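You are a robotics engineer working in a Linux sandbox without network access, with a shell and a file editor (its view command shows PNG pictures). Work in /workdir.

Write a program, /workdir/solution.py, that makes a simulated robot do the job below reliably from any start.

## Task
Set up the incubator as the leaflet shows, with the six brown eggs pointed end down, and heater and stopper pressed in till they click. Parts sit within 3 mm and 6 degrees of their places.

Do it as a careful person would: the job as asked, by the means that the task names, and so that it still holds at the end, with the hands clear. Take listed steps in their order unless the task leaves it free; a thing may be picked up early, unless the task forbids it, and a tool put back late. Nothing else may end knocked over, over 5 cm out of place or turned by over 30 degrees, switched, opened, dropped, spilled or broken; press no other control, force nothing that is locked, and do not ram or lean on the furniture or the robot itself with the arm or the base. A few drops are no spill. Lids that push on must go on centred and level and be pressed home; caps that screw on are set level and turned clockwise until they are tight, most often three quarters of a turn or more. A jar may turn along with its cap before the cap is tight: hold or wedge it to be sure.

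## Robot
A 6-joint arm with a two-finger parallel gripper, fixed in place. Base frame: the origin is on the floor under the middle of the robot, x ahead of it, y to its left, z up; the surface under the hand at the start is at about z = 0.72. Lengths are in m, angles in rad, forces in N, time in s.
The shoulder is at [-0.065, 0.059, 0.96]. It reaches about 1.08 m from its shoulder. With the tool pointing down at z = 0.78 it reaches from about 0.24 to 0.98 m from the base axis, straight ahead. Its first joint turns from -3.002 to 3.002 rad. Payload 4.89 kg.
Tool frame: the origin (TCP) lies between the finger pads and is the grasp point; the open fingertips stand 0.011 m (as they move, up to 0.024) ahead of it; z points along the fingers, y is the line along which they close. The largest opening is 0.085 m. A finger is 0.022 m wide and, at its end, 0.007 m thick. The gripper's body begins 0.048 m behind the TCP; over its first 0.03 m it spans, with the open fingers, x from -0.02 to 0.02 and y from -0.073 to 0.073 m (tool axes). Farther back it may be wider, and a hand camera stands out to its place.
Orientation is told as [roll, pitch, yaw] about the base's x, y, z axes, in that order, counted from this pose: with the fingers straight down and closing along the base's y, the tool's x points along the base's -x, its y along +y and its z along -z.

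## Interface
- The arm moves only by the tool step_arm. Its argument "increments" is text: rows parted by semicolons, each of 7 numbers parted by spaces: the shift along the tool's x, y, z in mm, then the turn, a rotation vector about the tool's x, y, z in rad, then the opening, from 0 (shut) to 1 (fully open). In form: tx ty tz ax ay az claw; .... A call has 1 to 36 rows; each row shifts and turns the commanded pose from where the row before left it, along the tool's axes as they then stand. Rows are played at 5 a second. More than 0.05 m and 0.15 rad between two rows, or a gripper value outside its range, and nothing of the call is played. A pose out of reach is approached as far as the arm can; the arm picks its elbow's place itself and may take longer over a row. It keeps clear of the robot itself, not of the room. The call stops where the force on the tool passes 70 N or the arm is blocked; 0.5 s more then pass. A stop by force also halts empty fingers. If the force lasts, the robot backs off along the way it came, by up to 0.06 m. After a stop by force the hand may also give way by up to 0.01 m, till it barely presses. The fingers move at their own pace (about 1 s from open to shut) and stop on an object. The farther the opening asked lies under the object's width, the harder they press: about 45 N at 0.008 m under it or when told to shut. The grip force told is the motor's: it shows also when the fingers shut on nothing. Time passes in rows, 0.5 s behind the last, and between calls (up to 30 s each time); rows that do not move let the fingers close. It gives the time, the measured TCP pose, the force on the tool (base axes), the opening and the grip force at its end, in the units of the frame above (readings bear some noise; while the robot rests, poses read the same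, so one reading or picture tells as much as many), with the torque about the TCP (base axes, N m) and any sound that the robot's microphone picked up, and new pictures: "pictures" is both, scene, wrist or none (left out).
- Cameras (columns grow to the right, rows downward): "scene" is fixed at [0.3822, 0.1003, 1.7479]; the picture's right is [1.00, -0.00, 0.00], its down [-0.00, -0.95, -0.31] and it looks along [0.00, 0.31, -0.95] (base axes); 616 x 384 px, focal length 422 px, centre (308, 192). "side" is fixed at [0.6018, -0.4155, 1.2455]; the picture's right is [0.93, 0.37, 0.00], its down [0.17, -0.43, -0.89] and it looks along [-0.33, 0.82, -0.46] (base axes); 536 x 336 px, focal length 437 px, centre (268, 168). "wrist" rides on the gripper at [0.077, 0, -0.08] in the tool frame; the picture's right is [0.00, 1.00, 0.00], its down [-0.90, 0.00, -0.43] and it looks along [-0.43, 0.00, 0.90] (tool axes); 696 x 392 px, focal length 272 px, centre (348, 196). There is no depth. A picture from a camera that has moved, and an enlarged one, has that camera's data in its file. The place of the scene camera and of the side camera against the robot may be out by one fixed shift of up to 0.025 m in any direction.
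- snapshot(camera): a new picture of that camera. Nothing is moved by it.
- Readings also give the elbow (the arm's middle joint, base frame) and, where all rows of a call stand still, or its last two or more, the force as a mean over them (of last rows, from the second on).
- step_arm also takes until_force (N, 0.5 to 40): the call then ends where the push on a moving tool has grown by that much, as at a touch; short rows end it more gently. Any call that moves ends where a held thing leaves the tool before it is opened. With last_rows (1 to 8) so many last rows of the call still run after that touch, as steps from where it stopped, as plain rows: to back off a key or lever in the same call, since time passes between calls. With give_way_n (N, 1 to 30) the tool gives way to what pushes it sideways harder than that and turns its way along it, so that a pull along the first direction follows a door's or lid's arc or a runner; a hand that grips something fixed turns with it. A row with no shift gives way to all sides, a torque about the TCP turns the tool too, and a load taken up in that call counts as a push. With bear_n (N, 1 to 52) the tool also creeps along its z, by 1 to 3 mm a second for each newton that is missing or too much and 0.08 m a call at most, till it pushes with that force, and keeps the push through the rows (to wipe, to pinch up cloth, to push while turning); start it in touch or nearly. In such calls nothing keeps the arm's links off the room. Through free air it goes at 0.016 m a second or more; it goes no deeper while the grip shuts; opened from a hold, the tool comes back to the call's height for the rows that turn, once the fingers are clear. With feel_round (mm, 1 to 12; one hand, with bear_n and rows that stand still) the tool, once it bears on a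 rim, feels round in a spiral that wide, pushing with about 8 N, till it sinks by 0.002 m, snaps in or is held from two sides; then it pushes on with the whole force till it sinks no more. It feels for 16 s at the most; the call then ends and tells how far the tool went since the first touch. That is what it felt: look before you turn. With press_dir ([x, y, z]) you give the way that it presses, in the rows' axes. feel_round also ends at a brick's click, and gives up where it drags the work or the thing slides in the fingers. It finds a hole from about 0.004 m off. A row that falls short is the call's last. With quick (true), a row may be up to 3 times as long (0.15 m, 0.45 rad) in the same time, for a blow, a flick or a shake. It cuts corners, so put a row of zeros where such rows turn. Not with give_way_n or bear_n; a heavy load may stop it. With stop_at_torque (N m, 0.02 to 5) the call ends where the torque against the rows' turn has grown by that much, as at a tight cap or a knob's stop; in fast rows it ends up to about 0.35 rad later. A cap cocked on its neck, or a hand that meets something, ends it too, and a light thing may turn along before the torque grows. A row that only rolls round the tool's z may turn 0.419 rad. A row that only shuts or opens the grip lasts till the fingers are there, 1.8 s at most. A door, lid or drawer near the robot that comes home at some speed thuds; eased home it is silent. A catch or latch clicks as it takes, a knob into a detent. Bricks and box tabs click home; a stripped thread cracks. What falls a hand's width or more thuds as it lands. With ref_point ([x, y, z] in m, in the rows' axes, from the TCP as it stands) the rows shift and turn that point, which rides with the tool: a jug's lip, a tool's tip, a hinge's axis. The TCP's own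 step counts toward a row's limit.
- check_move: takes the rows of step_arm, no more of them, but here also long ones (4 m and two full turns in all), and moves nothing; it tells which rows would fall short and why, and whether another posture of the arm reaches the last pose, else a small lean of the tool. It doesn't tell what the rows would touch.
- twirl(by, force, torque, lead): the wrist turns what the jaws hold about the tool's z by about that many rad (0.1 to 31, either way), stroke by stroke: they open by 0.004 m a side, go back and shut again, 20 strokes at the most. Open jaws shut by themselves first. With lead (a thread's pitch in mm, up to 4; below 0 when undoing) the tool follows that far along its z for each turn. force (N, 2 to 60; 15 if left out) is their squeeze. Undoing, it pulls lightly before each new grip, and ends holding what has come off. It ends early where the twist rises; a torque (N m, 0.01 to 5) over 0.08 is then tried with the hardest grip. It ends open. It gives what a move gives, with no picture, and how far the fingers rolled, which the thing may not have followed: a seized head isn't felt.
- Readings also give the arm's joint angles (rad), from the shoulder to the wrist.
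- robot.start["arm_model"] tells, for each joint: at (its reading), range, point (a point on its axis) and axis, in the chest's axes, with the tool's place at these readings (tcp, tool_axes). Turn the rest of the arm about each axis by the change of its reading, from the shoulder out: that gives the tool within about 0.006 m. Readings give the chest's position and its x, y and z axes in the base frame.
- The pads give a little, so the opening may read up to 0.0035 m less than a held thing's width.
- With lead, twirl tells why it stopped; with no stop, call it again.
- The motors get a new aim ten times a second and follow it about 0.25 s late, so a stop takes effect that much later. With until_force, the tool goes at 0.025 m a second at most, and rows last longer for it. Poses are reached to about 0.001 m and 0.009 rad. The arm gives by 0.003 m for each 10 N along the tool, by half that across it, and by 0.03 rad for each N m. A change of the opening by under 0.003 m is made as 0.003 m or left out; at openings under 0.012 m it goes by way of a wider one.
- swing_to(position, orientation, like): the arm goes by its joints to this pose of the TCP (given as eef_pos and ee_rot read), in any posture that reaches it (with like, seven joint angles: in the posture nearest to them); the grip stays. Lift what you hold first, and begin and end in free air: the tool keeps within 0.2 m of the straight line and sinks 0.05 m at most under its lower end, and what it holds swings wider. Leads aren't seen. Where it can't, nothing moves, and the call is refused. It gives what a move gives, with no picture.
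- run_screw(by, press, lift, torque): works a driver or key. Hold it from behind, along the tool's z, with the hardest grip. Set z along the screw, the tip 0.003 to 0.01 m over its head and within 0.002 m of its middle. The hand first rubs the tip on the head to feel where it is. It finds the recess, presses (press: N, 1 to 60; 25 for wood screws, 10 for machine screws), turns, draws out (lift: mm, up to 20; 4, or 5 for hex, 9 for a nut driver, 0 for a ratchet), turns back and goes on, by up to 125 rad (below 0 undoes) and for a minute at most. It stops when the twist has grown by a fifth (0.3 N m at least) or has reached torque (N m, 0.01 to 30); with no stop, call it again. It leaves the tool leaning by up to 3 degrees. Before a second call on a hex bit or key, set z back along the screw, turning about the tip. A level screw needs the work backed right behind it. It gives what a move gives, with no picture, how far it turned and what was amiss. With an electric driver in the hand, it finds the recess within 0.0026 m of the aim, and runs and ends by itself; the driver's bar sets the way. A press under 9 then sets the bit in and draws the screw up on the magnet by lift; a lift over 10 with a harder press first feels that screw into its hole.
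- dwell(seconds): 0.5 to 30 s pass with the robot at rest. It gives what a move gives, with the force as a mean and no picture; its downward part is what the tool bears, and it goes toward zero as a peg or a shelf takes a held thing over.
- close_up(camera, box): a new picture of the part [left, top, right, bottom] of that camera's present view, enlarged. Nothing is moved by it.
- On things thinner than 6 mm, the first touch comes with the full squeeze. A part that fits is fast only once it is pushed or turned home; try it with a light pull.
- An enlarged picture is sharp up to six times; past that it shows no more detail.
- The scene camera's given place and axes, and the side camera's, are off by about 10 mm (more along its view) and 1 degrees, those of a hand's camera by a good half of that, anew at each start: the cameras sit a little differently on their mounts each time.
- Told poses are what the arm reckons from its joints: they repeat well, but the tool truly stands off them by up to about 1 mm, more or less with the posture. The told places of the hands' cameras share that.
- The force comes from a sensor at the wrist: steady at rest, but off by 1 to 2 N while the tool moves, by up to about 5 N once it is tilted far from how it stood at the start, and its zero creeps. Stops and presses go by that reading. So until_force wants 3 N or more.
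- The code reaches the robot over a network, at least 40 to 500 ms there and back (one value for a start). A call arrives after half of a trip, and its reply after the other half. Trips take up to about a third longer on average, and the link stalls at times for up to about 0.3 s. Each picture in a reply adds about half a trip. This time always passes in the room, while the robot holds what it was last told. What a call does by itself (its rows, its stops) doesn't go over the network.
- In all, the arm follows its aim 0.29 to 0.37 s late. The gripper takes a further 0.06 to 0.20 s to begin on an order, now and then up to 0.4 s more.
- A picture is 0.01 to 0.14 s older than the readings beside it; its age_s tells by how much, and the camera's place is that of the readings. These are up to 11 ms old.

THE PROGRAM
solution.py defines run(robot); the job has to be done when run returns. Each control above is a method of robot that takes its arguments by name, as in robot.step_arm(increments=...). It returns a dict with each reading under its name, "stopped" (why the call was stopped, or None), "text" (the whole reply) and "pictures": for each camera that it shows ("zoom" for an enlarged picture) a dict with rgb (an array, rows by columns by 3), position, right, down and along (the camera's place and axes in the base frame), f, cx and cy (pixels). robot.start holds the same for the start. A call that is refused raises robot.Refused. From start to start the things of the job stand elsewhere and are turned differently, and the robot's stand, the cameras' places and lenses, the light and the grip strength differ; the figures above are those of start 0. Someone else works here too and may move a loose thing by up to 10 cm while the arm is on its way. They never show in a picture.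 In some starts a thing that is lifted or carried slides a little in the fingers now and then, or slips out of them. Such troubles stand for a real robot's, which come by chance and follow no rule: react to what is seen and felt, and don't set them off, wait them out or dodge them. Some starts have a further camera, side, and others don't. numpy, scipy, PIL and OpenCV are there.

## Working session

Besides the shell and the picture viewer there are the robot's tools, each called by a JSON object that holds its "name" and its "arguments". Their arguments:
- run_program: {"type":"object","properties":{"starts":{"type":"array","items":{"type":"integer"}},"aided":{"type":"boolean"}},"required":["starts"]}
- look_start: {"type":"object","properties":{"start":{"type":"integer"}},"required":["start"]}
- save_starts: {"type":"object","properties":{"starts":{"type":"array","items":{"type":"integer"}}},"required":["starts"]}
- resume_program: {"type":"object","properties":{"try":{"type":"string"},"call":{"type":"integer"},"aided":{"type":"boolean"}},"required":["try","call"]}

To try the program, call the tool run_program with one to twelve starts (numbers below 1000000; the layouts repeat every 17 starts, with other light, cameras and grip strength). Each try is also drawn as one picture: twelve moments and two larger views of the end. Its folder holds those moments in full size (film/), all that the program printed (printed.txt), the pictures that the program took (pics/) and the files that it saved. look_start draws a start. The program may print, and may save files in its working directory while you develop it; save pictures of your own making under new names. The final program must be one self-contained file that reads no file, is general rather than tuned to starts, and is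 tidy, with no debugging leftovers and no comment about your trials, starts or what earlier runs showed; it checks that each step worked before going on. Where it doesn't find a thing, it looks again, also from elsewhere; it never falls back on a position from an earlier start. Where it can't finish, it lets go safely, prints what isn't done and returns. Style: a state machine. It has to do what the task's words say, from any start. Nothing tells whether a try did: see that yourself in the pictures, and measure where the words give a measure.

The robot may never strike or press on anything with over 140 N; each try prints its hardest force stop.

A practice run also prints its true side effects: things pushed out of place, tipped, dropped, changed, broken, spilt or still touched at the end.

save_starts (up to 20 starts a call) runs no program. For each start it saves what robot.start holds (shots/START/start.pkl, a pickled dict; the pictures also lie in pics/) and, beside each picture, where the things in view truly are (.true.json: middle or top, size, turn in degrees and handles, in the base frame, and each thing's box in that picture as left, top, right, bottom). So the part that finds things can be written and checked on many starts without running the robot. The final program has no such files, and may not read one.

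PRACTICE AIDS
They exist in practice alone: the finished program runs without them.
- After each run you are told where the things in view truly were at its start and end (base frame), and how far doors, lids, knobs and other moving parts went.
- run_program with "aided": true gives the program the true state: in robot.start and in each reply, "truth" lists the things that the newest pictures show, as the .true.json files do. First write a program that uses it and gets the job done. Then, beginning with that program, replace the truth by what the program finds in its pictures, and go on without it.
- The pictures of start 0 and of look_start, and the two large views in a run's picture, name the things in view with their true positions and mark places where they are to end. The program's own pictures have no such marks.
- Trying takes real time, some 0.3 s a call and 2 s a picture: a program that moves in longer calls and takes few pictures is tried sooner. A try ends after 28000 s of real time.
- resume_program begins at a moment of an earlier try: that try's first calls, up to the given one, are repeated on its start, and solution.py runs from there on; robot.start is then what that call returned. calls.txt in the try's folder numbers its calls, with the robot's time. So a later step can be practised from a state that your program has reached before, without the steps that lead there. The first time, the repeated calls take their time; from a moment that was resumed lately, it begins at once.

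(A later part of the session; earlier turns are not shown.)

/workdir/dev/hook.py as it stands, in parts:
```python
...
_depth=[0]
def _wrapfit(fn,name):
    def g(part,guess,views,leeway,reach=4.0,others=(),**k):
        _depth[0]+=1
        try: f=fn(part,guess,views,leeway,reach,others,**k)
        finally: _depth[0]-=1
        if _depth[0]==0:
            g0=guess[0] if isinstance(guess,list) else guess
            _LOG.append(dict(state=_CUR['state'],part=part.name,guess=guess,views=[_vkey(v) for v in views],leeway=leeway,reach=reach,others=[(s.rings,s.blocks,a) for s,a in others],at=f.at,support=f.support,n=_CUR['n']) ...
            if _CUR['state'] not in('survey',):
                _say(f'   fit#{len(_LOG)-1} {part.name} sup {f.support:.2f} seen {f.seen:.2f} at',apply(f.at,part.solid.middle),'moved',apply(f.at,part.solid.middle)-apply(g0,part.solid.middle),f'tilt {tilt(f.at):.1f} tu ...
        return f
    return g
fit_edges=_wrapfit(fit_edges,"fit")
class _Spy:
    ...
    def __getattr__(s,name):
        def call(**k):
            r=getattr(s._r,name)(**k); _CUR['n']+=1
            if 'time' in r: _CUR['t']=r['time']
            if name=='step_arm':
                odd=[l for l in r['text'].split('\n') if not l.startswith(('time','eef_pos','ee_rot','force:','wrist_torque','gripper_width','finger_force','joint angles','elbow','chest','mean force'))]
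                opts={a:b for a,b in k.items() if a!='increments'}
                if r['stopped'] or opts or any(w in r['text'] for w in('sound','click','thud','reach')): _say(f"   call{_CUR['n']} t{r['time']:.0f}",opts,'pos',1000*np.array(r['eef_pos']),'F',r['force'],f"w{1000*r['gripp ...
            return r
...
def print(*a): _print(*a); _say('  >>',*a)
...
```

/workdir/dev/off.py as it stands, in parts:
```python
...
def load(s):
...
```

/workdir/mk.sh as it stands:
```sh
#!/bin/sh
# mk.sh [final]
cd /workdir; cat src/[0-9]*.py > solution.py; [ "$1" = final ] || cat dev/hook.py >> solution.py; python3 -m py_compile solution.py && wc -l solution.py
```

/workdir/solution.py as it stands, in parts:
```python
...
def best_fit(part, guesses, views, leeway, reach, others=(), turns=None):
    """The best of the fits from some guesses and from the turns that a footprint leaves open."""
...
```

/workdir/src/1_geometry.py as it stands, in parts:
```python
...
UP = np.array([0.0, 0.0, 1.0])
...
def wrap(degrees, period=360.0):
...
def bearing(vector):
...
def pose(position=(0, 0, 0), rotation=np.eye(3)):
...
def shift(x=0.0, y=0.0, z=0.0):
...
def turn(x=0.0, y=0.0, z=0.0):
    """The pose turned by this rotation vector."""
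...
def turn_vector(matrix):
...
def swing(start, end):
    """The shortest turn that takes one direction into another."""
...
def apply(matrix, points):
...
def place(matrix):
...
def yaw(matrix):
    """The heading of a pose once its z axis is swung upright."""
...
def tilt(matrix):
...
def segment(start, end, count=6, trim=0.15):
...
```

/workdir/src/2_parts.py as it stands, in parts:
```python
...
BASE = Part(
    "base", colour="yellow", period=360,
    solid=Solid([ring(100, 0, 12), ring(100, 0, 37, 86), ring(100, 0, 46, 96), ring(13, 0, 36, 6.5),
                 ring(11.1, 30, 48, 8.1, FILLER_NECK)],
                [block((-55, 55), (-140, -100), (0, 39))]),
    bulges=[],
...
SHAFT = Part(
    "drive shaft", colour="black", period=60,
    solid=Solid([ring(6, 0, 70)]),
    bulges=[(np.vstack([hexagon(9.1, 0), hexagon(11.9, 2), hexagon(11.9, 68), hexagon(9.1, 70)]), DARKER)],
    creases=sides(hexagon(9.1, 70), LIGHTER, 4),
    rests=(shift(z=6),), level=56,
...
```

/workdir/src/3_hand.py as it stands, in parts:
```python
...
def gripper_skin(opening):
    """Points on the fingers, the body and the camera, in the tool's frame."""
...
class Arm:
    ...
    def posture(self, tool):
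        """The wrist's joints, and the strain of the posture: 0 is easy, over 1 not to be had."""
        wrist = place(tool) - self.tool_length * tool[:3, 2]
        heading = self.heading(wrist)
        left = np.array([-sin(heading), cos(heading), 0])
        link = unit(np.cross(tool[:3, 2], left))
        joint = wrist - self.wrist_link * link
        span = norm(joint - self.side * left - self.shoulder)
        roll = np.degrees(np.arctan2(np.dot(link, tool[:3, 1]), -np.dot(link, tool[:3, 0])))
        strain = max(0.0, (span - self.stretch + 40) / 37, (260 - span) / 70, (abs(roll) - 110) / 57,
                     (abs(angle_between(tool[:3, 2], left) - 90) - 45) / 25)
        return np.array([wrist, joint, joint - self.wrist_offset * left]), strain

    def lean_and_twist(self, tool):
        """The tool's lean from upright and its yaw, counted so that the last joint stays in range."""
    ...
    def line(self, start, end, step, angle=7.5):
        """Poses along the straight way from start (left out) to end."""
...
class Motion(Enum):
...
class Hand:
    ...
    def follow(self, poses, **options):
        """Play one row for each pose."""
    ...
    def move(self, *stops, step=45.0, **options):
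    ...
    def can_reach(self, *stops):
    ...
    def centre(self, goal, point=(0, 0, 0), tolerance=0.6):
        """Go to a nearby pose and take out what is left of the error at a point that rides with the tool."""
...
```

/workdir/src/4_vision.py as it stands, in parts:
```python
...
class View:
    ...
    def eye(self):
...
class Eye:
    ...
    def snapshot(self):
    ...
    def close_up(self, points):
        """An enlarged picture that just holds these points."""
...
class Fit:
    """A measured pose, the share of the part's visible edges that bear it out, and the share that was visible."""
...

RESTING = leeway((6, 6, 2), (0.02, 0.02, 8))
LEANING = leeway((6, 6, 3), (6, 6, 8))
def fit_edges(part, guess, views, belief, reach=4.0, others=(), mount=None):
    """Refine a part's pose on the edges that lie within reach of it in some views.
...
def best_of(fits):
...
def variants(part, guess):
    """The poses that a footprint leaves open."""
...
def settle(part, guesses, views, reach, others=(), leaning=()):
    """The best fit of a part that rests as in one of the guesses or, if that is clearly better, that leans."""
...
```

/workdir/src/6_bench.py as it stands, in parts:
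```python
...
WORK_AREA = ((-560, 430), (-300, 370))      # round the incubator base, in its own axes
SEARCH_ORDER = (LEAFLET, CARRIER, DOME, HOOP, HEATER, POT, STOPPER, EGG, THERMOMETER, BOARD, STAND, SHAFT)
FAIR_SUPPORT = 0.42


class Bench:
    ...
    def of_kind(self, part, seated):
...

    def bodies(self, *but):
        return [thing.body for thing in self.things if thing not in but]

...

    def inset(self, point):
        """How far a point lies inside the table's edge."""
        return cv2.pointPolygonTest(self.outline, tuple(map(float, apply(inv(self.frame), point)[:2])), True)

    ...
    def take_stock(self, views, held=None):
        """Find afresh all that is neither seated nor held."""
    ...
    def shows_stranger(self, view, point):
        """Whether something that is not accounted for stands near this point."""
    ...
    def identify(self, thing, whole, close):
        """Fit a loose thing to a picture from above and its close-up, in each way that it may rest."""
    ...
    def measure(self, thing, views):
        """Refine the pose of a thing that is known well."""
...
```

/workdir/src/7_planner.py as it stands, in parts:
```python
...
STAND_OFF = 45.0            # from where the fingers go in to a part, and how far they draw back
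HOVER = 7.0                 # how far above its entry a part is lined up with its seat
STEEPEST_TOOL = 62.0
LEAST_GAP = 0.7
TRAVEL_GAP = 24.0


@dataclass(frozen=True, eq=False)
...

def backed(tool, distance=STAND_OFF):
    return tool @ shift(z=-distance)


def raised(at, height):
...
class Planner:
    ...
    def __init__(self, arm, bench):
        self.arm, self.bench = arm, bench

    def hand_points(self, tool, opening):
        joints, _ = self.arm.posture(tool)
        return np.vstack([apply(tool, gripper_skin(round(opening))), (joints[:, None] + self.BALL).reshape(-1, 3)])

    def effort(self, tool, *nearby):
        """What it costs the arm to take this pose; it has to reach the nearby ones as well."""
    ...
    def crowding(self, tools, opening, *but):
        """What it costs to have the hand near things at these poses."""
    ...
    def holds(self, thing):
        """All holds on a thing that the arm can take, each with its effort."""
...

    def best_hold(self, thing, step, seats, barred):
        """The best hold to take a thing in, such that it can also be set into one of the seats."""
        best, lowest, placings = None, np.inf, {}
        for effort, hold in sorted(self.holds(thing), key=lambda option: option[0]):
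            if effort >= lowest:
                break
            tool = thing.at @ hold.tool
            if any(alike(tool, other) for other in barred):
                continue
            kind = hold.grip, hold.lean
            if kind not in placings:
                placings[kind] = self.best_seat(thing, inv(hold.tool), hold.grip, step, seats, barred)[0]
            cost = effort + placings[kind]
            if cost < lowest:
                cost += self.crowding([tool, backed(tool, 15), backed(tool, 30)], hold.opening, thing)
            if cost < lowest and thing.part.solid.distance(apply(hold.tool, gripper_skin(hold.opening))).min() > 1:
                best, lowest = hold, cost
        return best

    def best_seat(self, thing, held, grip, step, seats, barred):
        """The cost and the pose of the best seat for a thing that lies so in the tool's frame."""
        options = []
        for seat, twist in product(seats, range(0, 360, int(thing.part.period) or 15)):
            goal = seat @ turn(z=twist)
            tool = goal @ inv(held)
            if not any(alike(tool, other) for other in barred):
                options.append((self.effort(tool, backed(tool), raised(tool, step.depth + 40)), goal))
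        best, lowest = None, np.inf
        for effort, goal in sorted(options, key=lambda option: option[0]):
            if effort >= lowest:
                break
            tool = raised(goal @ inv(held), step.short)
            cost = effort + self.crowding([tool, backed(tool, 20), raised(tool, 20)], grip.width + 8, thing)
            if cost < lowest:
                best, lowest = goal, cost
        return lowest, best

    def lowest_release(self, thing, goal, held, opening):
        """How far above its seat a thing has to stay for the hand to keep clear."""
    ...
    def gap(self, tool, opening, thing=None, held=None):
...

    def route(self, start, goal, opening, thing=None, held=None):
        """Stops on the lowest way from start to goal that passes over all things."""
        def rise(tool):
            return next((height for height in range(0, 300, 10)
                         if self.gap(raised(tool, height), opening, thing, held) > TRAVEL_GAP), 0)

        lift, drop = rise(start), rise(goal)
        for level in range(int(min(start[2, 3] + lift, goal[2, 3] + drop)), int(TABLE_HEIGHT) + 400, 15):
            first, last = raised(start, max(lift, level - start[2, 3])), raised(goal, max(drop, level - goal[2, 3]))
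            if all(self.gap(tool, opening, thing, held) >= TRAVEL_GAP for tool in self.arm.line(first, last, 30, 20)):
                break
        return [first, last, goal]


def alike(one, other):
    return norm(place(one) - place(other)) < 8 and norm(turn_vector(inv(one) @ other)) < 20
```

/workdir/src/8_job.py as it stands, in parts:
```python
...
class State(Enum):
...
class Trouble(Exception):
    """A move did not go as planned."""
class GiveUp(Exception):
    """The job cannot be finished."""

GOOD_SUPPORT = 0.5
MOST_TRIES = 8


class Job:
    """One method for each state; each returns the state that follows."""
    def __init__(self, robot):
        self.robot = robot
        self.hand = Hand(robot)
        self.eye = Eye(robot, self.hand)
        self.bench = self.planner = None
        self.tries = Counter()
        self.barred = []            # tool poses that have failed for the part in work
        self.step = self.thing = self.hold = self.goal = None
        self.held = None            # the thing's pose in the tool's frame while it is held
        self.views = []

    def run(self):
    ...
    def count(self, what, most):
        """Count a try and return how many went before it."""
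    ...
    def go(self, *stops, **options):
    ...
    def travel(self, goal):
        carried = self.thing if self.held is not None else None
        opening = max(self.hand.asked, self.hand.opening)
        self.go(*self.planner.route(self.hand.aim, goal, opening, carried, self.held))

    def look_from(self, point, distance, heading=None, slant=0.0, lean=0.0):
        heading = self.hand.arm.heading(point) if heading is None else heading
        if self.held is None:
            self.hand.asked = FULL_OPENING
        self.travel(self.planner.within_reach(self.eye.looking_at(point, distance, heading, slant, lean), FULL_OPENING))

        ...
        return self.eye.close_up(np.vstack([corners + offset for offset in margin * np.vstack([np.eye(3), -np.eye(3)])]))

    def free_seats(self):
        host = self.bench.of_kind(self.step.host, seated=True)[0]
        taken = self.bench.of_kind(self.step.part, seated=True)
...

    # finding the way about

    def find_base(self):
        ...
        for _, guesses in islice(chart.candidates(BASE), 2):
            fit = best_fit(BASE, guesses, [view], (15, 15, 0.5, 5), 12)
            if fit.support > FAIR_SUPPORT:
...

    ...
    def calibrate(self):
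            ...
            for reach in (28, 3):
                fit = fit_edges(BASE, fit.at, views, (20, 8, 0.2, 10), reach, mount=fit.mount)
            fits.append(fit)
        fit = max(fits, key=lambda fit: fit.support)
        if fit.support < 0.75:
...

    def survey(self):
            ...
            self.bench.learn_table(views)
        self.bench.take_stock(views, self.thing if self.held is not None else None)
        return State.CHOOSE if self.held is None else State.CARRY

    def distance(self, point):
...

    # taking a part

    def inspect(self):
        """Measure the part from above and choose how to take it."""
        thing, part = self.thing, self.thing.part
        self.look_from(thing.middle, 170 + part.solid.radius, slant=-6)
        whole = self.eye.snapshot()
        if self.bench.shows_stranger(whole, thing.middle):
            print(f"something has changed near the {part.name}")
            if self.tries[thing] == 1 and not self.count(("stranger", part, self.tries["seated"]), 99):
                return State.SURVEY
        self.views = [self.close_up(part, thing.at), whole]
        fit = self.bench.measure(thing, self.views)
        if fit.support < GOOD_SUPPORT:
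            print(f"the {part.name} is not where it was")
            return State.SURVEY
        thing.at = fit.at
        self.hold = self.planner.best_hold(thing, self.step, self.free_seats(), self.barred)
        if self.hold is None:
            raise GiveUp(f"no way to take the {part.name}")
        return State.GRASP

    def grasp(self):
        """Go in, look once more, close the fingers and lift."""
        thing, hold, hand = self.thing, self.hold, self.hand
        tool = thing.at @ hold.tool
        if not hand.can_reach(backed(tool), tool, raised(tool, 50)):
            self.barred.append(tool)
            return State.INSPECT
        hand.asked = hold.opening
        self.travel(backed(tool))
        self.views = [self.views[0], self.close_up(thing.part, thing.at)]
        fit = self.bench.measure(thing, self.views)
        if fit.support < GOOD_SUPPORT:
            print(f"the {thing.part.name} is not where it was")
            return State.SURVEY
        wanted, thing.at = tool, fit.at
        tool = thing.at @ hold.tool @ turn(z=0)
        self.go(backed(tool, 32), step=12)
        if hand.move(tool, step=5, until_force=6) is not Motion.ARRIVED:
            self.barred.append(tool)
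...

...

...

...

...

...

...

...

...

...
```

```bash
cd /workdir && python3 - <<'E'
s=open('src/3_hand.py').read()
s=s.replace('''        roll = np.degrees(np.arctan2(np.dot(link, tool[:3, 1]), -np.dot(link, tool[:3, 0])))
''','''        twist = self.lean_and_twist(tool)[1] - self.heading(place(tool))
        roll = twist + wrap(-bearing((-np.dot(link, tool[:3, 0]), np.dot(link, tool[:3, 1]))) - twist)
''')
open('src/3_hand.py','w').write(s)

s=open('src/6_bench.py').read()
s=s.replace('''    def inset(self, point):''','''    def room(self, points, *but):
        """How far each point lies from the nearest thing."""
        return np.min([solid.distance(apply(inv(at), points)) for solid, at in self.bodies(*but)], axis=0)

    def inset(self, point):''')
open('src/6_bench.py','w').write(s)

s=open('src/7_planner.py').read()
old=s[s.index("    def best_hold("):s.index("    def best_seat(")]
s=s.replace(old,'''    def best_hold(self, thing, onward):
        """The best hold on a thing; onward tells what it costs to put the thing down from a hold."""
        best, lowest, costs = None, np.inf, {}
        for effort, hold in sorted(self.holds(thing), key=lambda option: option[0]):
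            if effort >= lowest:
                break
            tool, kind = thing.at @ hold.tool, (hold.grip, hold.lean)
            if self.is_barred(tool):
                continue
            if kind not in costs:
                costs[kind] = onward(hold)
            cost = effort + costs[kind]
            if cost < lowest:
                cost += self.crowding([tool, backed(tool, 15), backed(tool, 30)], hold.opening, thing)
            if cost < lowest and thing.part.solid.distance(apply(hold.tool, gripper_skin(hold.opening))).min() > 1:
                best, lowest = hold, cost
        return best

    def hold_for_seat(self, thing, step):
        return self.best_hold(thing, lambda hold: self.best_seat(thing, inv(hold.tool), hold.grip, step)[0])

    def hold_for_turning(self, thing, step):
        """A hold in which a thing can be laid down so that a hold for its seat is to be had."""
        return self.best_hold(
            thing, lambda hold: np.inf if self.spare_place(thing, inv(hold.tool), hold.grip, step) is None else 0)

    def spare_spots(self, thing):
        """Free spots on the table, the handiest first."""
        spots = apply(self.bench.frame, [(x, y, 0) for x in range(*WORK_AREA[0], 20) for y in range(*WORK_AREA[1], 20)])
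        room = np.minimum(self.bench.room(spots + 15 * UP, thing), [self.bench.inset(spot) for spot in spots])
        room = room - thing.part.solid.radius
        merit = np.minimum(room, 45) - 0.02 * norm(spots - thing.middle, axis=1) - 0.05 * abs(norm(spots[:, :2], axis=1) - 620)
        merit[room < 3] = -np.inf
        while merit.max() > -np.inf:
            yield spots[merit.argmax()]
            merit[norm(spots - spots[merit.argmax()], axis=1) < 80] = -np.inf

    def spare_place(self, thing, held, grip, step=None):
        """Where to lay a held thing down; with a step, so that it can go from there to its seat."""
        part, options = thing.part, []
        level = 90 - bearing(held[1, :3])
        for (rank, spot), rest, heading, twist in product(
                enumerate(islice(self.spare_spots(thing), 3)), part.rests, range(0, 360, 30), (level, level + 180)):
            middle = apply(rest, part.solid.middle)
            at = pose(spot) @ turn(z=heading) @ shift(-middle[0], -middle[1]) @ rest @ turn(z=twist)
            tool = at @ inv(held)
            options.append((self.effort(tool, backed(tool), raised(tool, 60)) + 2 * rank, at))
        was = thing.at
        try:
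            for effort, thing.at in sorted(options, key=lambda option: option[0])[:24]:
                tool = thing.at @ inv(held)
                if (effort + self.crowding([tool, backed(tool, 20)], grip.width + 8, thing) < np.inf
                        and (step is None or self.hold_for_seat(thing, step))):
                    return thing.at
            return None
        finally:
            thing.at = was

''')
s=s.replace("def best_seat(self, thing, held, grip, step, seats, barred):","def best_seat(self, thing, held, grip, step):")
s=s.replace("product(seats, range(0, 360, int(thing.part.period) or 15))","product(self.bench.free_seats(step), range(0, 360, int(thing.part.period) or 15))")
s=s.replace("if not any(alike(tool, other) for other in barred):\n                options","if not self.is_barred(tool):\n                options")
s=s.replace('''        self.arm, self.bench = arm, bench
''','''        self.arm, self.bench = arm, bench
        self.barred = []            # tool poses that have failed for the part in work

    def is_barred(self, tool):
        return any(norm(place(tool) - place(other)) < 8 and norm(turn_vector(inv(tool) @ other)) < 12
                   for other in self.barred)
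''')
s=s[:s.index("    def route(")]+'''    def route(self, start, goal, opening, thing=None, held=None):
        """Stops on the lowest way from start to goal that passes over all things."""
        def rise(tool):
            return next((height for height in range(0, 300, 10)
                         if self.gap(raised(tool, height), opening, thing, held) > TRAVEL_GAP), 0)

        lift, drop = rise(start), rise(goal)
        lowest = max(min(start[2, 3] + lift, goal[2, 3] + drop), self.safe_level(start, goal, thing, held))
        for level in np.arange(lowest, lowest + 300, 15):
            first, last = raised(start, max(lift, level - start[2, 3])), raised(goal, max(drop, level - goal[2, 3]))
            if all(self.gap(tool, opening, thing, held) >= TRAVEL_GAP for tool in self.arm.line(first, last, 30, 20)):
                break
        return [first, last, goal]

    def safe_level(self, start, goal, thing, held):
        """The TCP's height over loose things near the way, which somebody may have pushed into it."""
        way = segment(place(start), place(goal), 12, 0)[:, :2]
        if norm(way[0] - way[-1]) < 60:
            return 0.0
        tops = [apply(other.at, other.part.solid.corners)[:, 2].max() for other in self.bench.things
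                if other.part.grips and not other.seated and other is not thing
                and norm(way - other.middle[:2], axis=1).min() < other.part.solid.radius + 140]
        below = 25.0 if thing is None else start[2, 3] - apply(start @ held, thing.part.solid.corners)[:, 2].min()
        return max(tops, default=0.0) + below + 10
'''
open('src/7_planner.py','w').write(s)

s=open('src/6_bench.py').read()
s=s.replace('''    def bodies(self, *but):''','''    def host(self, step):
        return self.of_kind(step.host, seated=True)[0]

    def free_seats(self, step):
        seats = [self.host(step).at @ seat for seat in step.seats]
        return [seat for seat in seats
                if all(norm(place(seat) - place(thing.at)) > 15 for thing in self.of_kind(step.part, seated=True))]

    def bodies(self, *but):''')
open('src/6_bench.py','w').write(s)

s=open('src/8_job.py').read()
s=s[:s.index("    def free_seats(self):")]+'''    def holding(self):
        return self.hand.squeeze > 5 and abs(self.hand.opening - self.hold.grip.width + 1.5) < 4.5

'''+s[s.index("    # finding the way about"):s.index("    # taking a part")]+'''    # taking a part

    def inspect(self):
        """Measure the part from above and choose how to take it."""
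        thing, part = self.thing, self.thing.part
        self.look_from(thing.middle, 170 + part.solid.radius, slant=-6)
        whole = self.eye.snapshot()
        if not self.stock_is_fresh and self.bench.shows_stranger(whole, thing.middle):
            print(f"something has changed near the {part.name}")
            return State.SURVEY
        self.top_view = self.close_up(part, thing.at, margin=14)
        fit = self.bench.identify(thing, whole, self.top_view)
        if fit.support < GOOD_SUPPORT:
            print(f"the {part.name} is not where it was")
            return State.SURVEY
        thing.at = fit.at
        self.hold = self.planner.hold_for_seat(thing, self.step) or self.planner.hold_for_turning(thing, self.step)
        if self.hold is None:
            print(f"found no way to take the {part.name}")
            self.planner.barred = []
            return State.SURVEY
        return State.GRASP

    def grasp(self):
        """Go near, look once more, go in, close the fingers and lift."""
        thing, hold, hand, name = self.thing, self.hold, self.hand, self.thing.part.name
        tool = thing.at @ hold.tool
        if not hand.can_reach(backed(tool), tool, raised(tool, 50)):
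            self.planner.barred.append(tool)
            self.count("refused poses", 60)
            return State.INSPECT
        hand.asked = hold.opening
        self.travel(backed(tool))
        near_view = self.close_up(thing.part, thing.at)
        fit = self.bench.measure(thing, [self.top_view, near_view])
        if fit_edges(thing.part, fit.at, [near_view], RESTING, 2, self.bench.bodies(thing)).support < GOOD_SUPPORT:
            print(f"the {name} is not where it was")
            return State.SURVEY
        thing.at = fit.at
        tool = thing.at @ hold.tool
        self.go(backed(tool, 32), step=12)
        if hand.move(tool, step=4, until_force=6) is not Motion.ARRIVED:
            self.planner.barred.append(tool)
            raise Trouble(f"the fingers met something at the {name}")
        hand.centre(tool)
        hand.grip(hold.grip.width - hold.grip.squeeze)
        self.stock_is_fresh = False
        if not self.holding():
            raise Trouble(f"the fingers did not close on the {name}")
        self.load = Load(thing.part, hold, inv(hand.pose) @ thing.at)
        self.load.note(self.load_view(), hand.pose)
        self.go(raised(hand.aim, 30), step=5)
        return State.CARRY

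    def load_view(self):
        return self.close_up(self.thing.part, self.hand.pose @ self.load.held, margin=8)

    def check_load(self):
        """Make sure that the part is still in the fingers; tell whether it has slid in them."""
        if not self.holding():
            raise Trouble(f"the {self.thing.part.name} has slipped out")
        slid = self.load.has_slid(self.load_view(), self.hand.pose)
        if slid:
            print(f"the {self.thing.part.name} has slid in the fingers")
        return slid

    def lower(self, tool, heights, force):
        """Lower the tool through some heights above a pose, till it touches; tell the height reached."""
        lag = pose(place(self.hand.aim) - place(self.hand.pose))
        motion = self.hand.follow([raised(lag @ tool, height) for height in heights], until_force=force)
        if motion in (Motion.LOST, Motion.SHORT):
            raise Trouble(f"a move ended early ({motion.name.lower()})")
        return self.hand.pose[2, 3] - tool[2, 3]

    def let_go(self):
        hand = self.hand
        self.thing.at, self.load = hand.pose @ self.load.held, None
        hand.grip(self.hold.grip.width + 8)
        self.go(backed(hand.aim), step=8)

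    def set_aside(self):
        """Lay the part down on the table, to take it up anew."""
        thing, grip = self.thing, self.hold.grip
        self.check_load()
        at = self.planner.spare_place(thing, self.load.held, grip, self.step)
        at = self.planner.spare_place(thing, self.load.held, grip) if at is None else at
        if at is None:
            raise GiveUp(f"no room to lay the {thing.part.name} down")
        tool = at @ inv(self.load.held)
        self.travel(raised(tool, 15))
        self.lower(tool, np.arange(13, -10, -1.0), 4)
        self.let_go()
        return State.CHOOSE

    # setting it in

    def carry(self):
        step, held = self.step, self.load.held
        _, self.goal = self.planner.best_seat(self.thing, held, self.hold.grip, step)
        if self.goal is None:
            return State.SET_ASIDE
        tool = self.goal @ inv(held)
        if not self.hand.can_reach(raised(tool, step.depth + 40), tool):
            self.planner.barred.append(tool)
            return State.CARRY
        self.travel(raised(tool, step.depth + HOVER))
        return State.INSERT

    def seat_as_seen(self):
        """The goal, corrected by what the camera sees of the host or the base from here."""
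        view = self.eye.snapshot()
        view.hand.append((self.thing.part.solid, self.hand.pose @ self.load.held))
        for mark in (self.bench.host(self.step), self.bench.base):
            fit = fit_edges(mark.part, mark.at, [view], STANDING_STILL, 3, self.bench.bodies(mark, self.thing))
            if fit.support > GOOD_SUPPORT and fit.seen > 0.25 and mark.part is not SHAFT:
                return fit.at @ inv(mark.at) @ self.goal
        return self.goal

    def insert(self):
        """Line the part up with its seat by sight and lower it in by touch."""
        step, hand = self.step, self.hand
        if self.check_load():
            self.count("slides", 60)
            return State.CARRY
        attempt = self.load.insertions = self.load.insertions + 1
        if attempt > len(NUDGES):
            print(f"the {step.part.name} does not go in")
            return State.SET_ASIDE
        goal = shift(*NUDGES[attempt - 1]) @ self.seat_as_seen()
        tool = goal @ inv(self.load.held)
        stop = self.planner.lowest_release(self.thing, goal, self.load.held, self.hold.grip.width + 8)
        hand.centre(raised(tool, step.depth + 4), place(self.load.held))
        end = stop or -2.0
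        heights = [*np.arange(step.depth + 3, max(end, step.depth - 4), -1.0), *np.arange(step.depth - 4, end + 3, -3.0)]
        height = self.lower(tool, heights + list(np.arange(heights[-1] - 1, end - 0.1, -1.0)), 7)
        self.clicks = hand.clicks
        if step.clicks:
            self.push_home()
            height = hand.pose[2, 3] - tool[2, 3]
        if height < stop + 2 or hand.clicks > self.clicks:
            return State.RELEASE
        self.go(raised(tool, step.depth + HOVER), step=5)
        return State.INSERT

    def push_home(self):
        hand = self.hand
        hand.follow([hand.aim] * 12, bear_n=50, press_dir=list(-hand.aim[2, :3]))
        hand.follow([hand.aim] * 2)

    def release(self):
        self.let_go()
        return State.VERIFY

    def verify(self):
        """See from two places that the part sits in its seat."""
        thing, part, goal = self.thing, self.thing.part, self.goal
        views = [self.close_up(part, goal)]
        self.look_from(thing.middle, 170 + part.solid.radius, slant=-6)
        views.append(self.close_up(part, goal))
        fit = settle(part, [goal], views, 5, self.bench.bodies(thing), [thing.at])
        error = inv(goal) @ fit.at
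        off = norm(apply(error, part.solid.middle) - part.solid.middle)
        if fit.support < GOOD_SUPPORT:
            print(f"the {part.name} is not to be seen in its seat")
            return State.SURVEY
        thing.at = fit.at
        print(f"{part.name} sits {place(error).round(1)} off, tilt {tilt(error):.1f} yaw {yaw(error):.1f}, support {fit.support:.2f}")
        if off > 2.7 or tilt(error) > 5 or (part.period and abs(yaw(error)) > 5.5):
            print(f"the {part.name} sits badly")
            return State.CHOOSE
        thing.seated, self.planner.barred = True, []
        return State.CHOOSE

    def recover(self):
        """Get clear, with the part if it is still held, and look round."""
        hand = self.hand
        if self.load and self.holding():
            hand.move(raised(hand.aim, 60), step=8)
        else:
            self.load = None
            hand.grip(max(hand.opening + 8, self.hold.opening if self.hold else 0))
            hand.move(backed(hand.aim), step=8)
        return State.SURVEY

    def finish(self):
        self.look_from(self.bench.base.middle, 380)
        return State.DONE


def run(robot):
    try:
        Job(robot).run()
    except GiveUp as reason:
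        print("gave up:", reason)
'''
s=s.replace('''GOOD_SUPPORT = 0.5
MOST_TRIES = 8
''','''MOST_TRIES = 8
NUDGES = ((0, 0), (0, 0), (1.2, 0), (-0.6, 1), (-0.6, -1))
''')
s=s.replace('''        self.barred = []            # tool poses that have failed for the part in work
        self.step = self.thing = self.hold = self.goal = None
        self.held = None            # the thing's pose in the tool's frame while it is held
        self.views = []
''','''        self.step = self.thing = self.hold = self.load = self.goal = self.top_view = None
        self.stock_is_fresh = False
        self.clicks = 0
''')
s=s.replace('''        carried = self.thing if self.held is not None else None
        opening = max(self.hand.asked, self.hand.opening)
        self.go(*self.planner.route(self.hand.aim, goal, opening, carried, self.held))''','''        carried = (self.thing, self.load.held) if self.load else ()
        self.go(*self.planner.route(self.hand.aim, goal, max(self.hand.asked, self.hand.opening), *carried))''')
s=s.replace("        if self.held is None:\n            self.hand.asked","        if not self.load:\n            self.hand.asked")
s=s.replace("fit = best_fit(BASE, guesses, [view], (15, 15, 0.5, 5), 12)",'''fit = best_of(fit_edges(BASE, start, [view], leeway((15, 15, 15), (0.5, 0.5, 5)), 12)
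                          for start in variants(BASE, guesses[0]))
            fit = best_of([fit, fit_edges(BASE, fit.at, [view], leeway((15, 15, 15), (0.5, 0.5, 5)), 6)])''')
s=s.replace("fit = fit_edges(BASE, fit.at, views, (20, 8, 0.2, 10), reach, mount=fit.mount)","fit = fit_edges(BASE, fit.at, views, leeway((20, 20, 8), (0.2, 0.2, 10)), reach, mount=fit.mount)")
s=s.replace("fit = max(fits, key=lambda fit: fit.support)","fit = best_of(fits)")
s=s.replace('''        self.bench.take_stock(views, self.thing if self.held is not None else None)
        return State.CHOOSE if self.held is None else State.CARRY''','''        self.bench.take_stock(views, self.thing if self.load else None)
        self.stock_is_fresh = True
        return State.CARRY if self.load else State.CHOOSE''')
open('src/8_job.py','w').write(s)

s=open('src/7_planner.py').read()
s=s.replace("HOVER = 7.0                 # how far above its entry a part is lined up with its seat","HOVER = 12.0                # how far above its entry a part is lined up with its seat")
s=s.replace('''def backed(tool''','''class Load:
    """A part in the fingers.  Its pose in the tool's frame follows what changes in the camera's view of it."""

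    def __init__(self, part, hold, held):
        self.part, self.insertions = part, 0
        pivot = pose(apply(held, (0, 0, hold.grip.height)))
        self.held = pivot @ swing((held @ hold.tool)[:3, 1], np.eye(3)[1]) @ inv(pivot) @ held
        self.first_sight = self.held

    def _sight(self, view, tool, belief, reach):
        fit = fit_edges(self.part, tool @ self.first_sight, [view], leeway(*belief, tool[:3, :3]), reach)
        return Fit(inv(tool) @ fit.at, fit.support)

    def note(self, view, tool):
        """Take the first sight, just after the pads have pushed the part between them."""
        fit = self._sight(view, tool, ((0.05, 2, 0.05), (0.02, 0.02, 0.02)), 3)
        if fit.support > GOOD_SUPPORT:
            self.first_sight = self.held = fit.at
        self.first_sight = self._sight(view, tool, SLIDING, 2).at

    def has_slid(self, view, tool):
        fit = best_of(self._sight(view, tool, SLIDING, reach) for reach in (2, 5, 10))
        change = fit.at @ inv(self.first_sight)
        corners = apply(self.held, self.part.solid.corners)
        if fit.support < GOOD_SUPPORT or norm(apply(change, corners) - corners, axis=1).max() < 1.2:
            return False
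        self.held, self.first_sight = change @ self.held, fit.at
        return True


def backed(tool''',1)
s=s.replace("TRAVEL_GAP = 24.0\n","TRAVEL_GAP = 24.0\nSLIDING = ((4, 0.3, 4), (0.05, 5, 0.05))     # how far a part may shift and turn between the pads\n")
open('src/7_planner.py','w').write(s)
s=open('src/4_vision.py').read()
s=s.replace("RESTING = leeway(","FAIR_SUPPORT, GOOD_SUPPORT = 0.42, 0.55\nSTANDING_STILL = leeway((2, 2, 0.7), (0.02, 0.02, 0.5))\nRESTING = leeway(")
open('src/4_vision.py','w').write(s)
s=open('src/6_bench.py').read()
s=s.replace("FAIR_SUPPORT = 0.42\n","")
open('src/6_bench.py','w').write(s)

s=open('dev/hook.py').read()
s=s.replace('''def _wrapfit(fn,name):
    def g(part,guess,views,leeway,reach=4.0,others=(),**k):
        _depth[0]+=1
        try: f=fn(part,guess,views,leeway,reach,others,**k)''','''def _wrapfit(fn,name):
    def g(part,guess,views,*a,**k):
        _depth[0]+=1
        leeway,reach,others=(a+((),))[:3] if name=='fit' else (None,)+(a+((),))[:2]
        try: f=fn(part,guess,views,*a,**k)''')
s=s.replace('fit_edges=_wrapfit(fit_edges,"fit")','fit_edges=_wrapfit(fit_edges,"fit"); settle=_wrapfit(settle,"settle")')
s=s.replace("not in('survey',)","not in('survey','find_base','calibrate')")
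s=s.replace("'elbow','chest','mean force'","'elbow','chest','mean force','joints allow'")
open('dev/hook.py','w').write(s)
E
./mk.sh
```

```text
1714 solution.py
```

{"name": "run_program", "arguments": {"starts": [15]}}

```text
start 15: the program ran to its end; ended at 289 s after 200 calls; force stops 0; side effects: hatch shaft is still touched; picture: runs/015_start15/film.png
truly, at the start (base frame, m): incubator base middle [0.415, 0.554, 0.744], turned -45.0 degrees; blue water pot middle [0.217, 0.47, 0.73], turned -122.0 degrees; blue water pot middle [0.308, 0.434, 0.73], turned 37.0 degrees; stem thermometer middle [0.562, 0.649, 0.737], turned 48.0 degrees; brown egg middle [0.368, 0.337, 0.747], turned -22.0 degrees; brown egg middle [0.484, 0.408, 0.755], turned -45.0 degrees; clear dome middle [0.325, 0.783, 0.77], turned -45.0 degrees; brown egg middle [0.531, 0.361, 0.755], turned -45.0 degrees; brown egg middle [0.499, 0.201, 0.747], turned 166.0 degrees; white egg carrier middle [0.648, 0.45, 0.74], turned -40.0 degrees; brown egg middle [0.628, 0.266, 0.747], turned 6.0 degrees; black drive shaft middle [0.285, 0.586, 0.761], turned -45.0 degrees; brown egg middle [0.424, 0.281, 0.747], turned -84.0 degrees; yellow heater middle [0.185, 0.605, 0.742], turned -121.0 degrees; blue filler stopper middle [0.227, 0.653, 0.736], turned 20.0 degrees; wooden egg stand middle [0.508, 0.338, 0.732], turned -45.0 degrees
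truly, at the end (base frame, m): incubator base middle [0.415, 0.554, 0.744], turned -45.0 degrees; blue water pot middle [0.396, 0.602, 0.742], turned -45.0 degrees; blue water pot middle [0.463, 0.535, 0.742], turned -45.0 degrees; stem thermometer middle [0.562, 0.649, 0.737], turned 48.0 degrees; brown egg middle [0.368, 0.337, 0.747], turned -22.0 degrees; brown egg middle [0.484, 0.408, 0.755], turned -45.0 degrees; clear dome middle [0.325, 0.783, 0.77], turned -45.0 degrees; brown egg middle [0.531, 0.361, 0.755], turned -45.0 degrees; brown egg middle [0.499, 0.201, 0.747], turned 166.0 degrees; white egg carrier middle [0.648, 0.45, 0.74], turned -40.0 degrees; brown egg middle [0.628, 0.266, 0.747], turned 6.0 degrees; black drive shaft middle [0.428, 0.566, 0.803], turned -45.0 degrees; brown egg middle [0.424, 0.281, 0.747], turned -84.0 degrees; yellow heater middle [0.185, 0.605, 0.742], turned -121.0 degrees; blue filler stopper middle [0.227, 0.653, 0.736], turned 20.0 degrees; incubator parts board middle [0.205, 0.627, 0.743], turned -45.0 degrees
the water pot has slid in the fingers
water pot sits [-0.3 -1.   0.7] off, tilt 0.0 yaw -0.1, support 0.89
grasp: the fingers did not close on the water pot
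the water pot has slid in the fingers
the water pot does not go in
water pot sits [-0.5  0.6  0.6] off, tilt 0.0 yaw 0.2, support 0.91
the drive shaft has slid in the fingers
the drive shaft has slid in the fingers
the drive shaft does not go in
gave up: no room to lay the drive shaft down
```

```bash
cd /workdir && cut -c1-250 runs/015_start15/log.txt | sed -n '3,100p'
```

```text
SURVEY call12 t20  w85.3/0 
CHOOSE call20 t32  w85.3/0 
INSPECT call20 t32 water pot w85.3/0 
   fit#107 water pot sup 0.99 seen 0.76 at [216.78 469.69 731.5 ] moved [0.47 1.03 0.44] tilt 0.0 turned [-0.    0.   -0.03]
GRASP call23 t44 water pot w85.3/0 lean0 o70 g55.7/6
   fit#108 water pot sup 0.93 seen 0.85 at [216.74 469.64 730.82] moved [-0.04 -0.05 -0.68] tilt 0.0 turned [ 0.   -0.    0.04]
   fit#109 water pot sup 0.94 seen 0.92 at [216.72 469.66 730.49] moved [-0.03  0.01 -0.33] tilt 0.0 turned [ 0.   -0.    0.03]
   call28 t51 {'until_force': 6} pos [216.5 469.3 749. ] F [0.3, 1.1, 0.4] w70.4/0 
   fit#110 water pot sup 1.00 seen 0.74 at [216.67 469.67 730.81] moved [-0.07  0.02 -0.02] tilt 0.1 turned [-0. -0.  0.]
   fit#111 water pot sup 0.98 seen 0.75 at [216.54 469.37 730.17] moved [-0.12 -0.29 -0.63] tilt 0.7 turned [ 0.59 -0.38  0.01]
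CARRY call32 t56 water pot w56.1/18 
INSERT call34 t61 water pot w56.1/18 
   fit#112 water pot sup 0.97 seen 0.74 at [395.33 601.47 758.7 ] moved [-0.56  0.53 -0.57] tilt 1.7 turned [0.73 0.71 0.01]
   fit#113 water pot sup 0.97 seen 0.74 at [395.33 601.47 758.7 ] moved [-0.56  0.54 -0.58] tilt 1.7 turned [0.73 0.72 0.01]
   fit#114 water pot sup 0.97 seen 0.74 at [395.33 601.47 758.7 ] moved [-0.56  0.53 -0.57] tilt 1.7 turned [0.73 0.72 0.01]
  >> the water pot has slid in the fingers
CARRY call35 t61 water pot w56.1/18 
INSERT call37 t63 water pot w56.1/18 
   fit#115 water pot sup 0.98 seen 0.74 at [395.6  600.74 759.16] moved [-0.02  0.   -0.02] tilt 0.6 turned [ 0.01 -0.    0.02]
   fit#116 water pot sup 0.98 seen 0.74 at [395.6  600.73 759.17] moved [-0.02  0.   -0.02] tilt 0.6 turned [ 0.01 -0.01  0.02]
   fit#117 water pot sup 0.98 seen 0.74 at [395.6  600.73 759.17] moved [-0.02  0.   -0.02] tilt 0.6 turned [ 0.01 -0.    0.02]
   fit#118 base sup 0.94 seen 0.48 at [414.82 553.9  743.55] moved [-0.23  0.48  0.03] tilt 0.1 turned [ 0.   -0.   -0.04]
   call42 t68 {'until_force': 7} pos [396.2 601.3 768. ] F [0.6, -0.1, 0.6] w56.1/17 stopped in row 8: the force on the tool changed by as much as was asked; the commanded pose now lies on the row's line, as far along as the tool got
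INSERT call43 t70 water pot w56.1/17 
   fit#119 water pot sup 0.97 seen 0.74 at [394.67 601.45 759.54] moved [-0.08 -0.01 -0.04] tilt 0.5 turned [-0.08 -0.09  0.01]
   fit#120 water pot sup 0.97 seen 0.74 at [394.67 601.45 759.54] moved [-0.08 -0.01 -0.05] tilt 0.5 turned [-0.08 -0.09  0.01]
   fit#121 water pot sup 0.97 seen 0.74 at [394.67 601.44 759.54] moved [-0.07 -0.02 -0.04] tilt 0.5 turned [-0.09 -0.09  0.01]
   fit#122 base sup 0.95 seen 0.48 at [415.02 553.89 743.74] moved [-0.03  0.47  0.21] tilt 0.1 turned [ 0.   -0.01 -0.03]
   call48 t76 {'until_force': 7} pos [396.  602.2 761.6] F [0.0, 1.5, 3.4] w56.1/18 
RELEASE call48 t76 water pot w56.1/18 
VERIFY call50 t80 water pot w63.9/0 
   fit#123 water pot sup 0.89 seen 0.79 at [396.04 601.94 742.7 ] moved [0.88 0.48 0.74] tilt 0.1 turned [ 0.    0.   -0.12]
  >> water pot sits [-0.3 -1.   0.7] off, tilt 0.0 yaw -0.1, support 0.89
CHOOSE call53 t84 water pot w85.3/0 
INSPECT call53 t84 water pot w85.3/0 
   fit#124 water pot sup 1.00 seen 0.78 at [308.35 433.92 730.94] moved [-0.22  1.45  1.7 ] tilt 0.0 turned [-0.   -0.    0.36]
GRASP call56 t87 water pot w85.3/0 lean0 o70 g55.7/6
   fit#125 water pot sup 0.99 seen 0.84 at [308.09 433.99 730.41] moved [-0.26  0.08 -0.53] tilt 0.0 turned [ 0.   -0.    0.06]
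   fit#126 water pot sup 0.99 seen 0.91 at [307.96 434.21 729.96] moved [-0.13  0.21 -0.44] tilt 0.0 turned [ 0.   -0.    0.01]
   call61 t94 {'until_force': 6} pos [308.6 434.  748.4] F [0.5, 0.7, 0.6] w70.0/0 
  >> grasp: the fingers did not close on the water pot
RECOVER call63 t97 water pot w53.0/0 
SURVEY call65 t101 water pot w70.0/0 
CHOOSE call73 t112 water pot w85.3/0 
INSPECT call73 t112 water pot w85.3/0 
   fit#164 water pot sup 0.92 seen 0.75 at [285.07 415.41 730.89] moved [0.59 1.71 0.77] tilt 0.0 turned [0.   0.   0.85]
GRASP call76 t125 water pot w85.3/0 lean0 o70 g55.7/6
   fit#165 water pot sup 0.99 seen 0.82 at [284.51 415.13 730.81] moved [-0.56 -0.28 -0.08] tilt 0.0 turned [0.   0.   0.06]
   fit#166 water pot sup 0.98 seen 0.92 at [283.86 414.75 730.99] moved [-0.64 -0.38  0.18] tilt 0.0 turned [ 0. -0.  0.]
   call81 t132 {'until_force': 6} pos [284.4 415.1 749.5] F [0.2, 0.9, 0.3] w70.0/0 
   fit#167 water pot sup 0.97 seen 0.74 at [284.47 415.15 730.81] moved [-0.05  0.04 -0.  ] tilt 0.3 turned [ 0. -0. -0.]
   fit#168 water pot sup 0.97 seen 0.75 at [284.18 414.93 730.83] moved [-0.29 -0.22  0.02] tilt 0.4 turned [ 0.21 -0.26 -0.01]
CARRY call85 t137 water pot w56.1/18 
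INSERT call87 t142 water pot w56.1/18 
   fit#169 water pot sup 0.83 seen 0.82 at [462.41 534.9  758.39] moved [-1.21  0.45 -1.55] tilt 0.5 turned [0.62 0.63 0.01]
   fit#170 water pot sup 0.95 seen 0.74 at [464.57 533.61 755.82] moved [ 0.94 -0.85 -4.11] tilt 0.1 turned [0.26 0.27 0.01]
   fit#171 water pot sup 0.95 seen 0.74 at [464.57 533.61 755.82] moved [ 0.94 -0.85 -4.11] tilt 0.1 turned [0.26 0.27 0.01]
  >> the water pot has slid in the fingers
CARRY call88 t142 water pot w56.1/18 
INSERT call90 t144 water pot w56.1/18 
   fit#172 water pot sup 0.95 seen 0.74 at [463.32 534.7  761.22] moved [ 0.03  0.01 -0.01] tilt 0.5 turned [0.02 0.03 0.01]
   fit#173 water pot sup 0.95 seen 0.74 at [463.32 534.7  761.21] moved [ 0.04  0.   -0.01] tilt 0.5 turned [0.01 0.02 0.01]
   fit#174 water pot sup 0.95 seen 0.74 at [463.32 534.7  761.21] moved [ 0.03  0.01 -0.01] tilt 0.5 turned [0.02 0.02 0.01]
   fit#175 base sup 0.93 seen 0.57 at [415.31 553.71 744.1 ] moved [0.25 0.3  0.57] tilt 0.1 turned [-0.    0.    0.01]
   call94 t148 {'until_force': 7} pos [462.5 535.7 771.8] F [0.3, 1.2, 0.5] w56.1/18 stopped in row 9: the force on the tool changed by as much as was asked; the commanded pose now lies on the row's line, as far along as the tool got
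INSERT call95 t150 water pot w56.1/18 
   fit#176 water pot sup 0.95 seen 0.74 at [463.31 533.71 761.33] moved [0.03 0.02 0.  ] tilt 0.5 turned [-0.03 -0.02  0.01]
   fit#177 water pot sup 0.97 seen 0.74 at [463.35 533.7  761.28] moved [ 0.07  0.01 -0.05] tilt 0.5 turned [-0.05 -0.04  0.01]
   fit#178 water pot sup 0.94 seen 0.74 at [463.3  533.72 761.34] moved [0.02 0.03 0.02] tilt 0.5 turned [-0.02 -0.01  0.01]
   fit#179 base sup 0.92 seen 0.56 at [415.01 553.6  743.98] moved [-0.04  0.18  0.46] tilt 0.1 turned [0.   0.   0.03]
   call101 t156 {'until_force': 7} pos [462.4 535.6 771.7] F [1.1, 1.2, 0.6] w56.1/18 stopped in row 9: the force on the tool changed by as much as was asked; the commanded pose now lies on the row's line, as far along as the tool got
INSERT call102 t157 water pot w56.1/18 
   fit#180 water pot sup 0.95 seen 0.74 at [462.24 533.91 761.23] moved [-0.03  0.04  0.11] tilt 0.3 turned [0.15 0.16 0.01]
   fit#181 water pot sup 0.95 seen 0.74 at [462.24 533.91 761.22] moved [-0.02  0.04  0.1 ] tilt 0.3 turned [0.15 0.16 0.01]
   fit#182 water pot sup 0.95 seen 0.74 at [462.24 533.91 761.22] moved [-0.03  0.04  0.1 ] tilt 0.3 turned [0.15 0.16 0.01]
   fit#183 base sup 0.92 seen 0.57 at [415.06 553.61 743.96] moved [0.01 0.19 0.43] tilt 0.1 turned [-0.  0.  0.]
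   call107 t163 {'until_force': 7} pos [463.8 535.2 771.7] F [-0.1, 0.6, 1.6] w56.1/18 stopped in row 9: the force on the tool changed by as much as was asked; the commanded pose now lies on the row's line, as far along as the tool got
INSERT call108 t164 water pot w56.1/17 
   fit#184 water pot sup 0.97 seen 0.74 at [463.62 533.51 761.23] moved [-0.01  0.05  0.11] tilt 0.4 turned [0.01 0.02 0.01]
   fit#185 water pot sup 0.97 seen 0.74 at [463.62 533.51 761.23] moved [-0.    0.05  0.11] tilt 0.4 turned [0.02 0.02 0.01]
   fit#186 water pot sup 0.97 seen 0.74 at [463.62 533.51 761.23] moved [-0.01  0.05  0.11] tilt 0.4 turned [0.01 0.02 0.01]
   fit#187 base sup 0.94 seen 0.56 at [414.93 553.66 743.88] moved [-0.13  0.24  0.36] tilt 0.1 turned [0. 0. 0.]
   call113 t169 {'until_force': 7} pos [461.2 536.5 771.8] F [0.1, -0.2, 1.3] w56.1/18 stopped in row 8: the force on the tool changed by as much as was asked; the commanded pose now lies on the row's line, as far along as the tool got
INSERT call114 t171 water pot w56.1/18 
   fit#188 water pot sup 0.97 seen 0.74 at [462.05 534.98 761.18] moved [ 0.05 -0.02  0.06] tilt 0.3 turned [-0.   -0.    0.01]
   fit#189 water pot sup 0.97 seen 0.74 at [462.05 534.98 761.18] moved [ 0.05 -0.02  0.06] tilt 0.3 turned [-0.   -0.    0.01]
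   fit#190 water pot sup 0.97 seen 0.74 at [462.05 534.98 761.18] moved [ 0.05 -0.02  0.06] tilt 0.3 turned [-0.01 -0.    0.01]
   fit#191 base sup 0.91 seen 0.56 at [414.95 553.81 743.82] moved [-0.1   0.39  0.3 ] tilt 0.1 turned [ 0.  0. -0.]
   call119 t177 {'until_force': 7} pos [461.8 534.4 771.5] F [0.0, 0.8, 0.3] w56.1/18 stopped in row 11: the force on the tool changed by as much as was asked; the commanded pose now lies on the row's line, as far along as the tool got
INSERT call120 t178 water pot w56.1/18 
   fit#192 water pot sup 0.97 seen 0.74 at [461.86 533.29 760.99] moved [-0.03  0.02  0.17] tilt 0.4 turned [0.21 0.22 0.01]
   fit#193 water pot sup 0.97 seen 0.74 at [461.86 533.28 760.99] moved [-0.03  0.01  0.16] tilt 0.4 turned [0.2  0.21 0.01]
   fit#194 water pot sup 0.97 seen 0.74 at [461.86 533.28 760.99] moved [-0.03  0.02  0.16] tilt 0.4 turned [0.21 0.22 0.01]
  >> the water pot does not go in
SET_ASIDE call121 t178 water pot w56.1/18 
   fit#195 water pot sup 0.97 seen 0.74 at [461.86 533.3  760.99] moved [-0.03  0.03  0.17] tilt 0.4 turned [0.2  0.21 0.01]
   fit#196 water pot sup 0.97 seen 0.74 at [461.86 533.29 760.99] moved [-0.02  0.03  0.16] tilt 0.4 turned [0.2  0.21 0.01]
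   fit#197 water pot sup 0.97 seen 0.74 at [461.86 533.29 760.99] moved [-0.03  0.03  0.16] tilt 0.4 turned [0.2  0.21 0.01]
```

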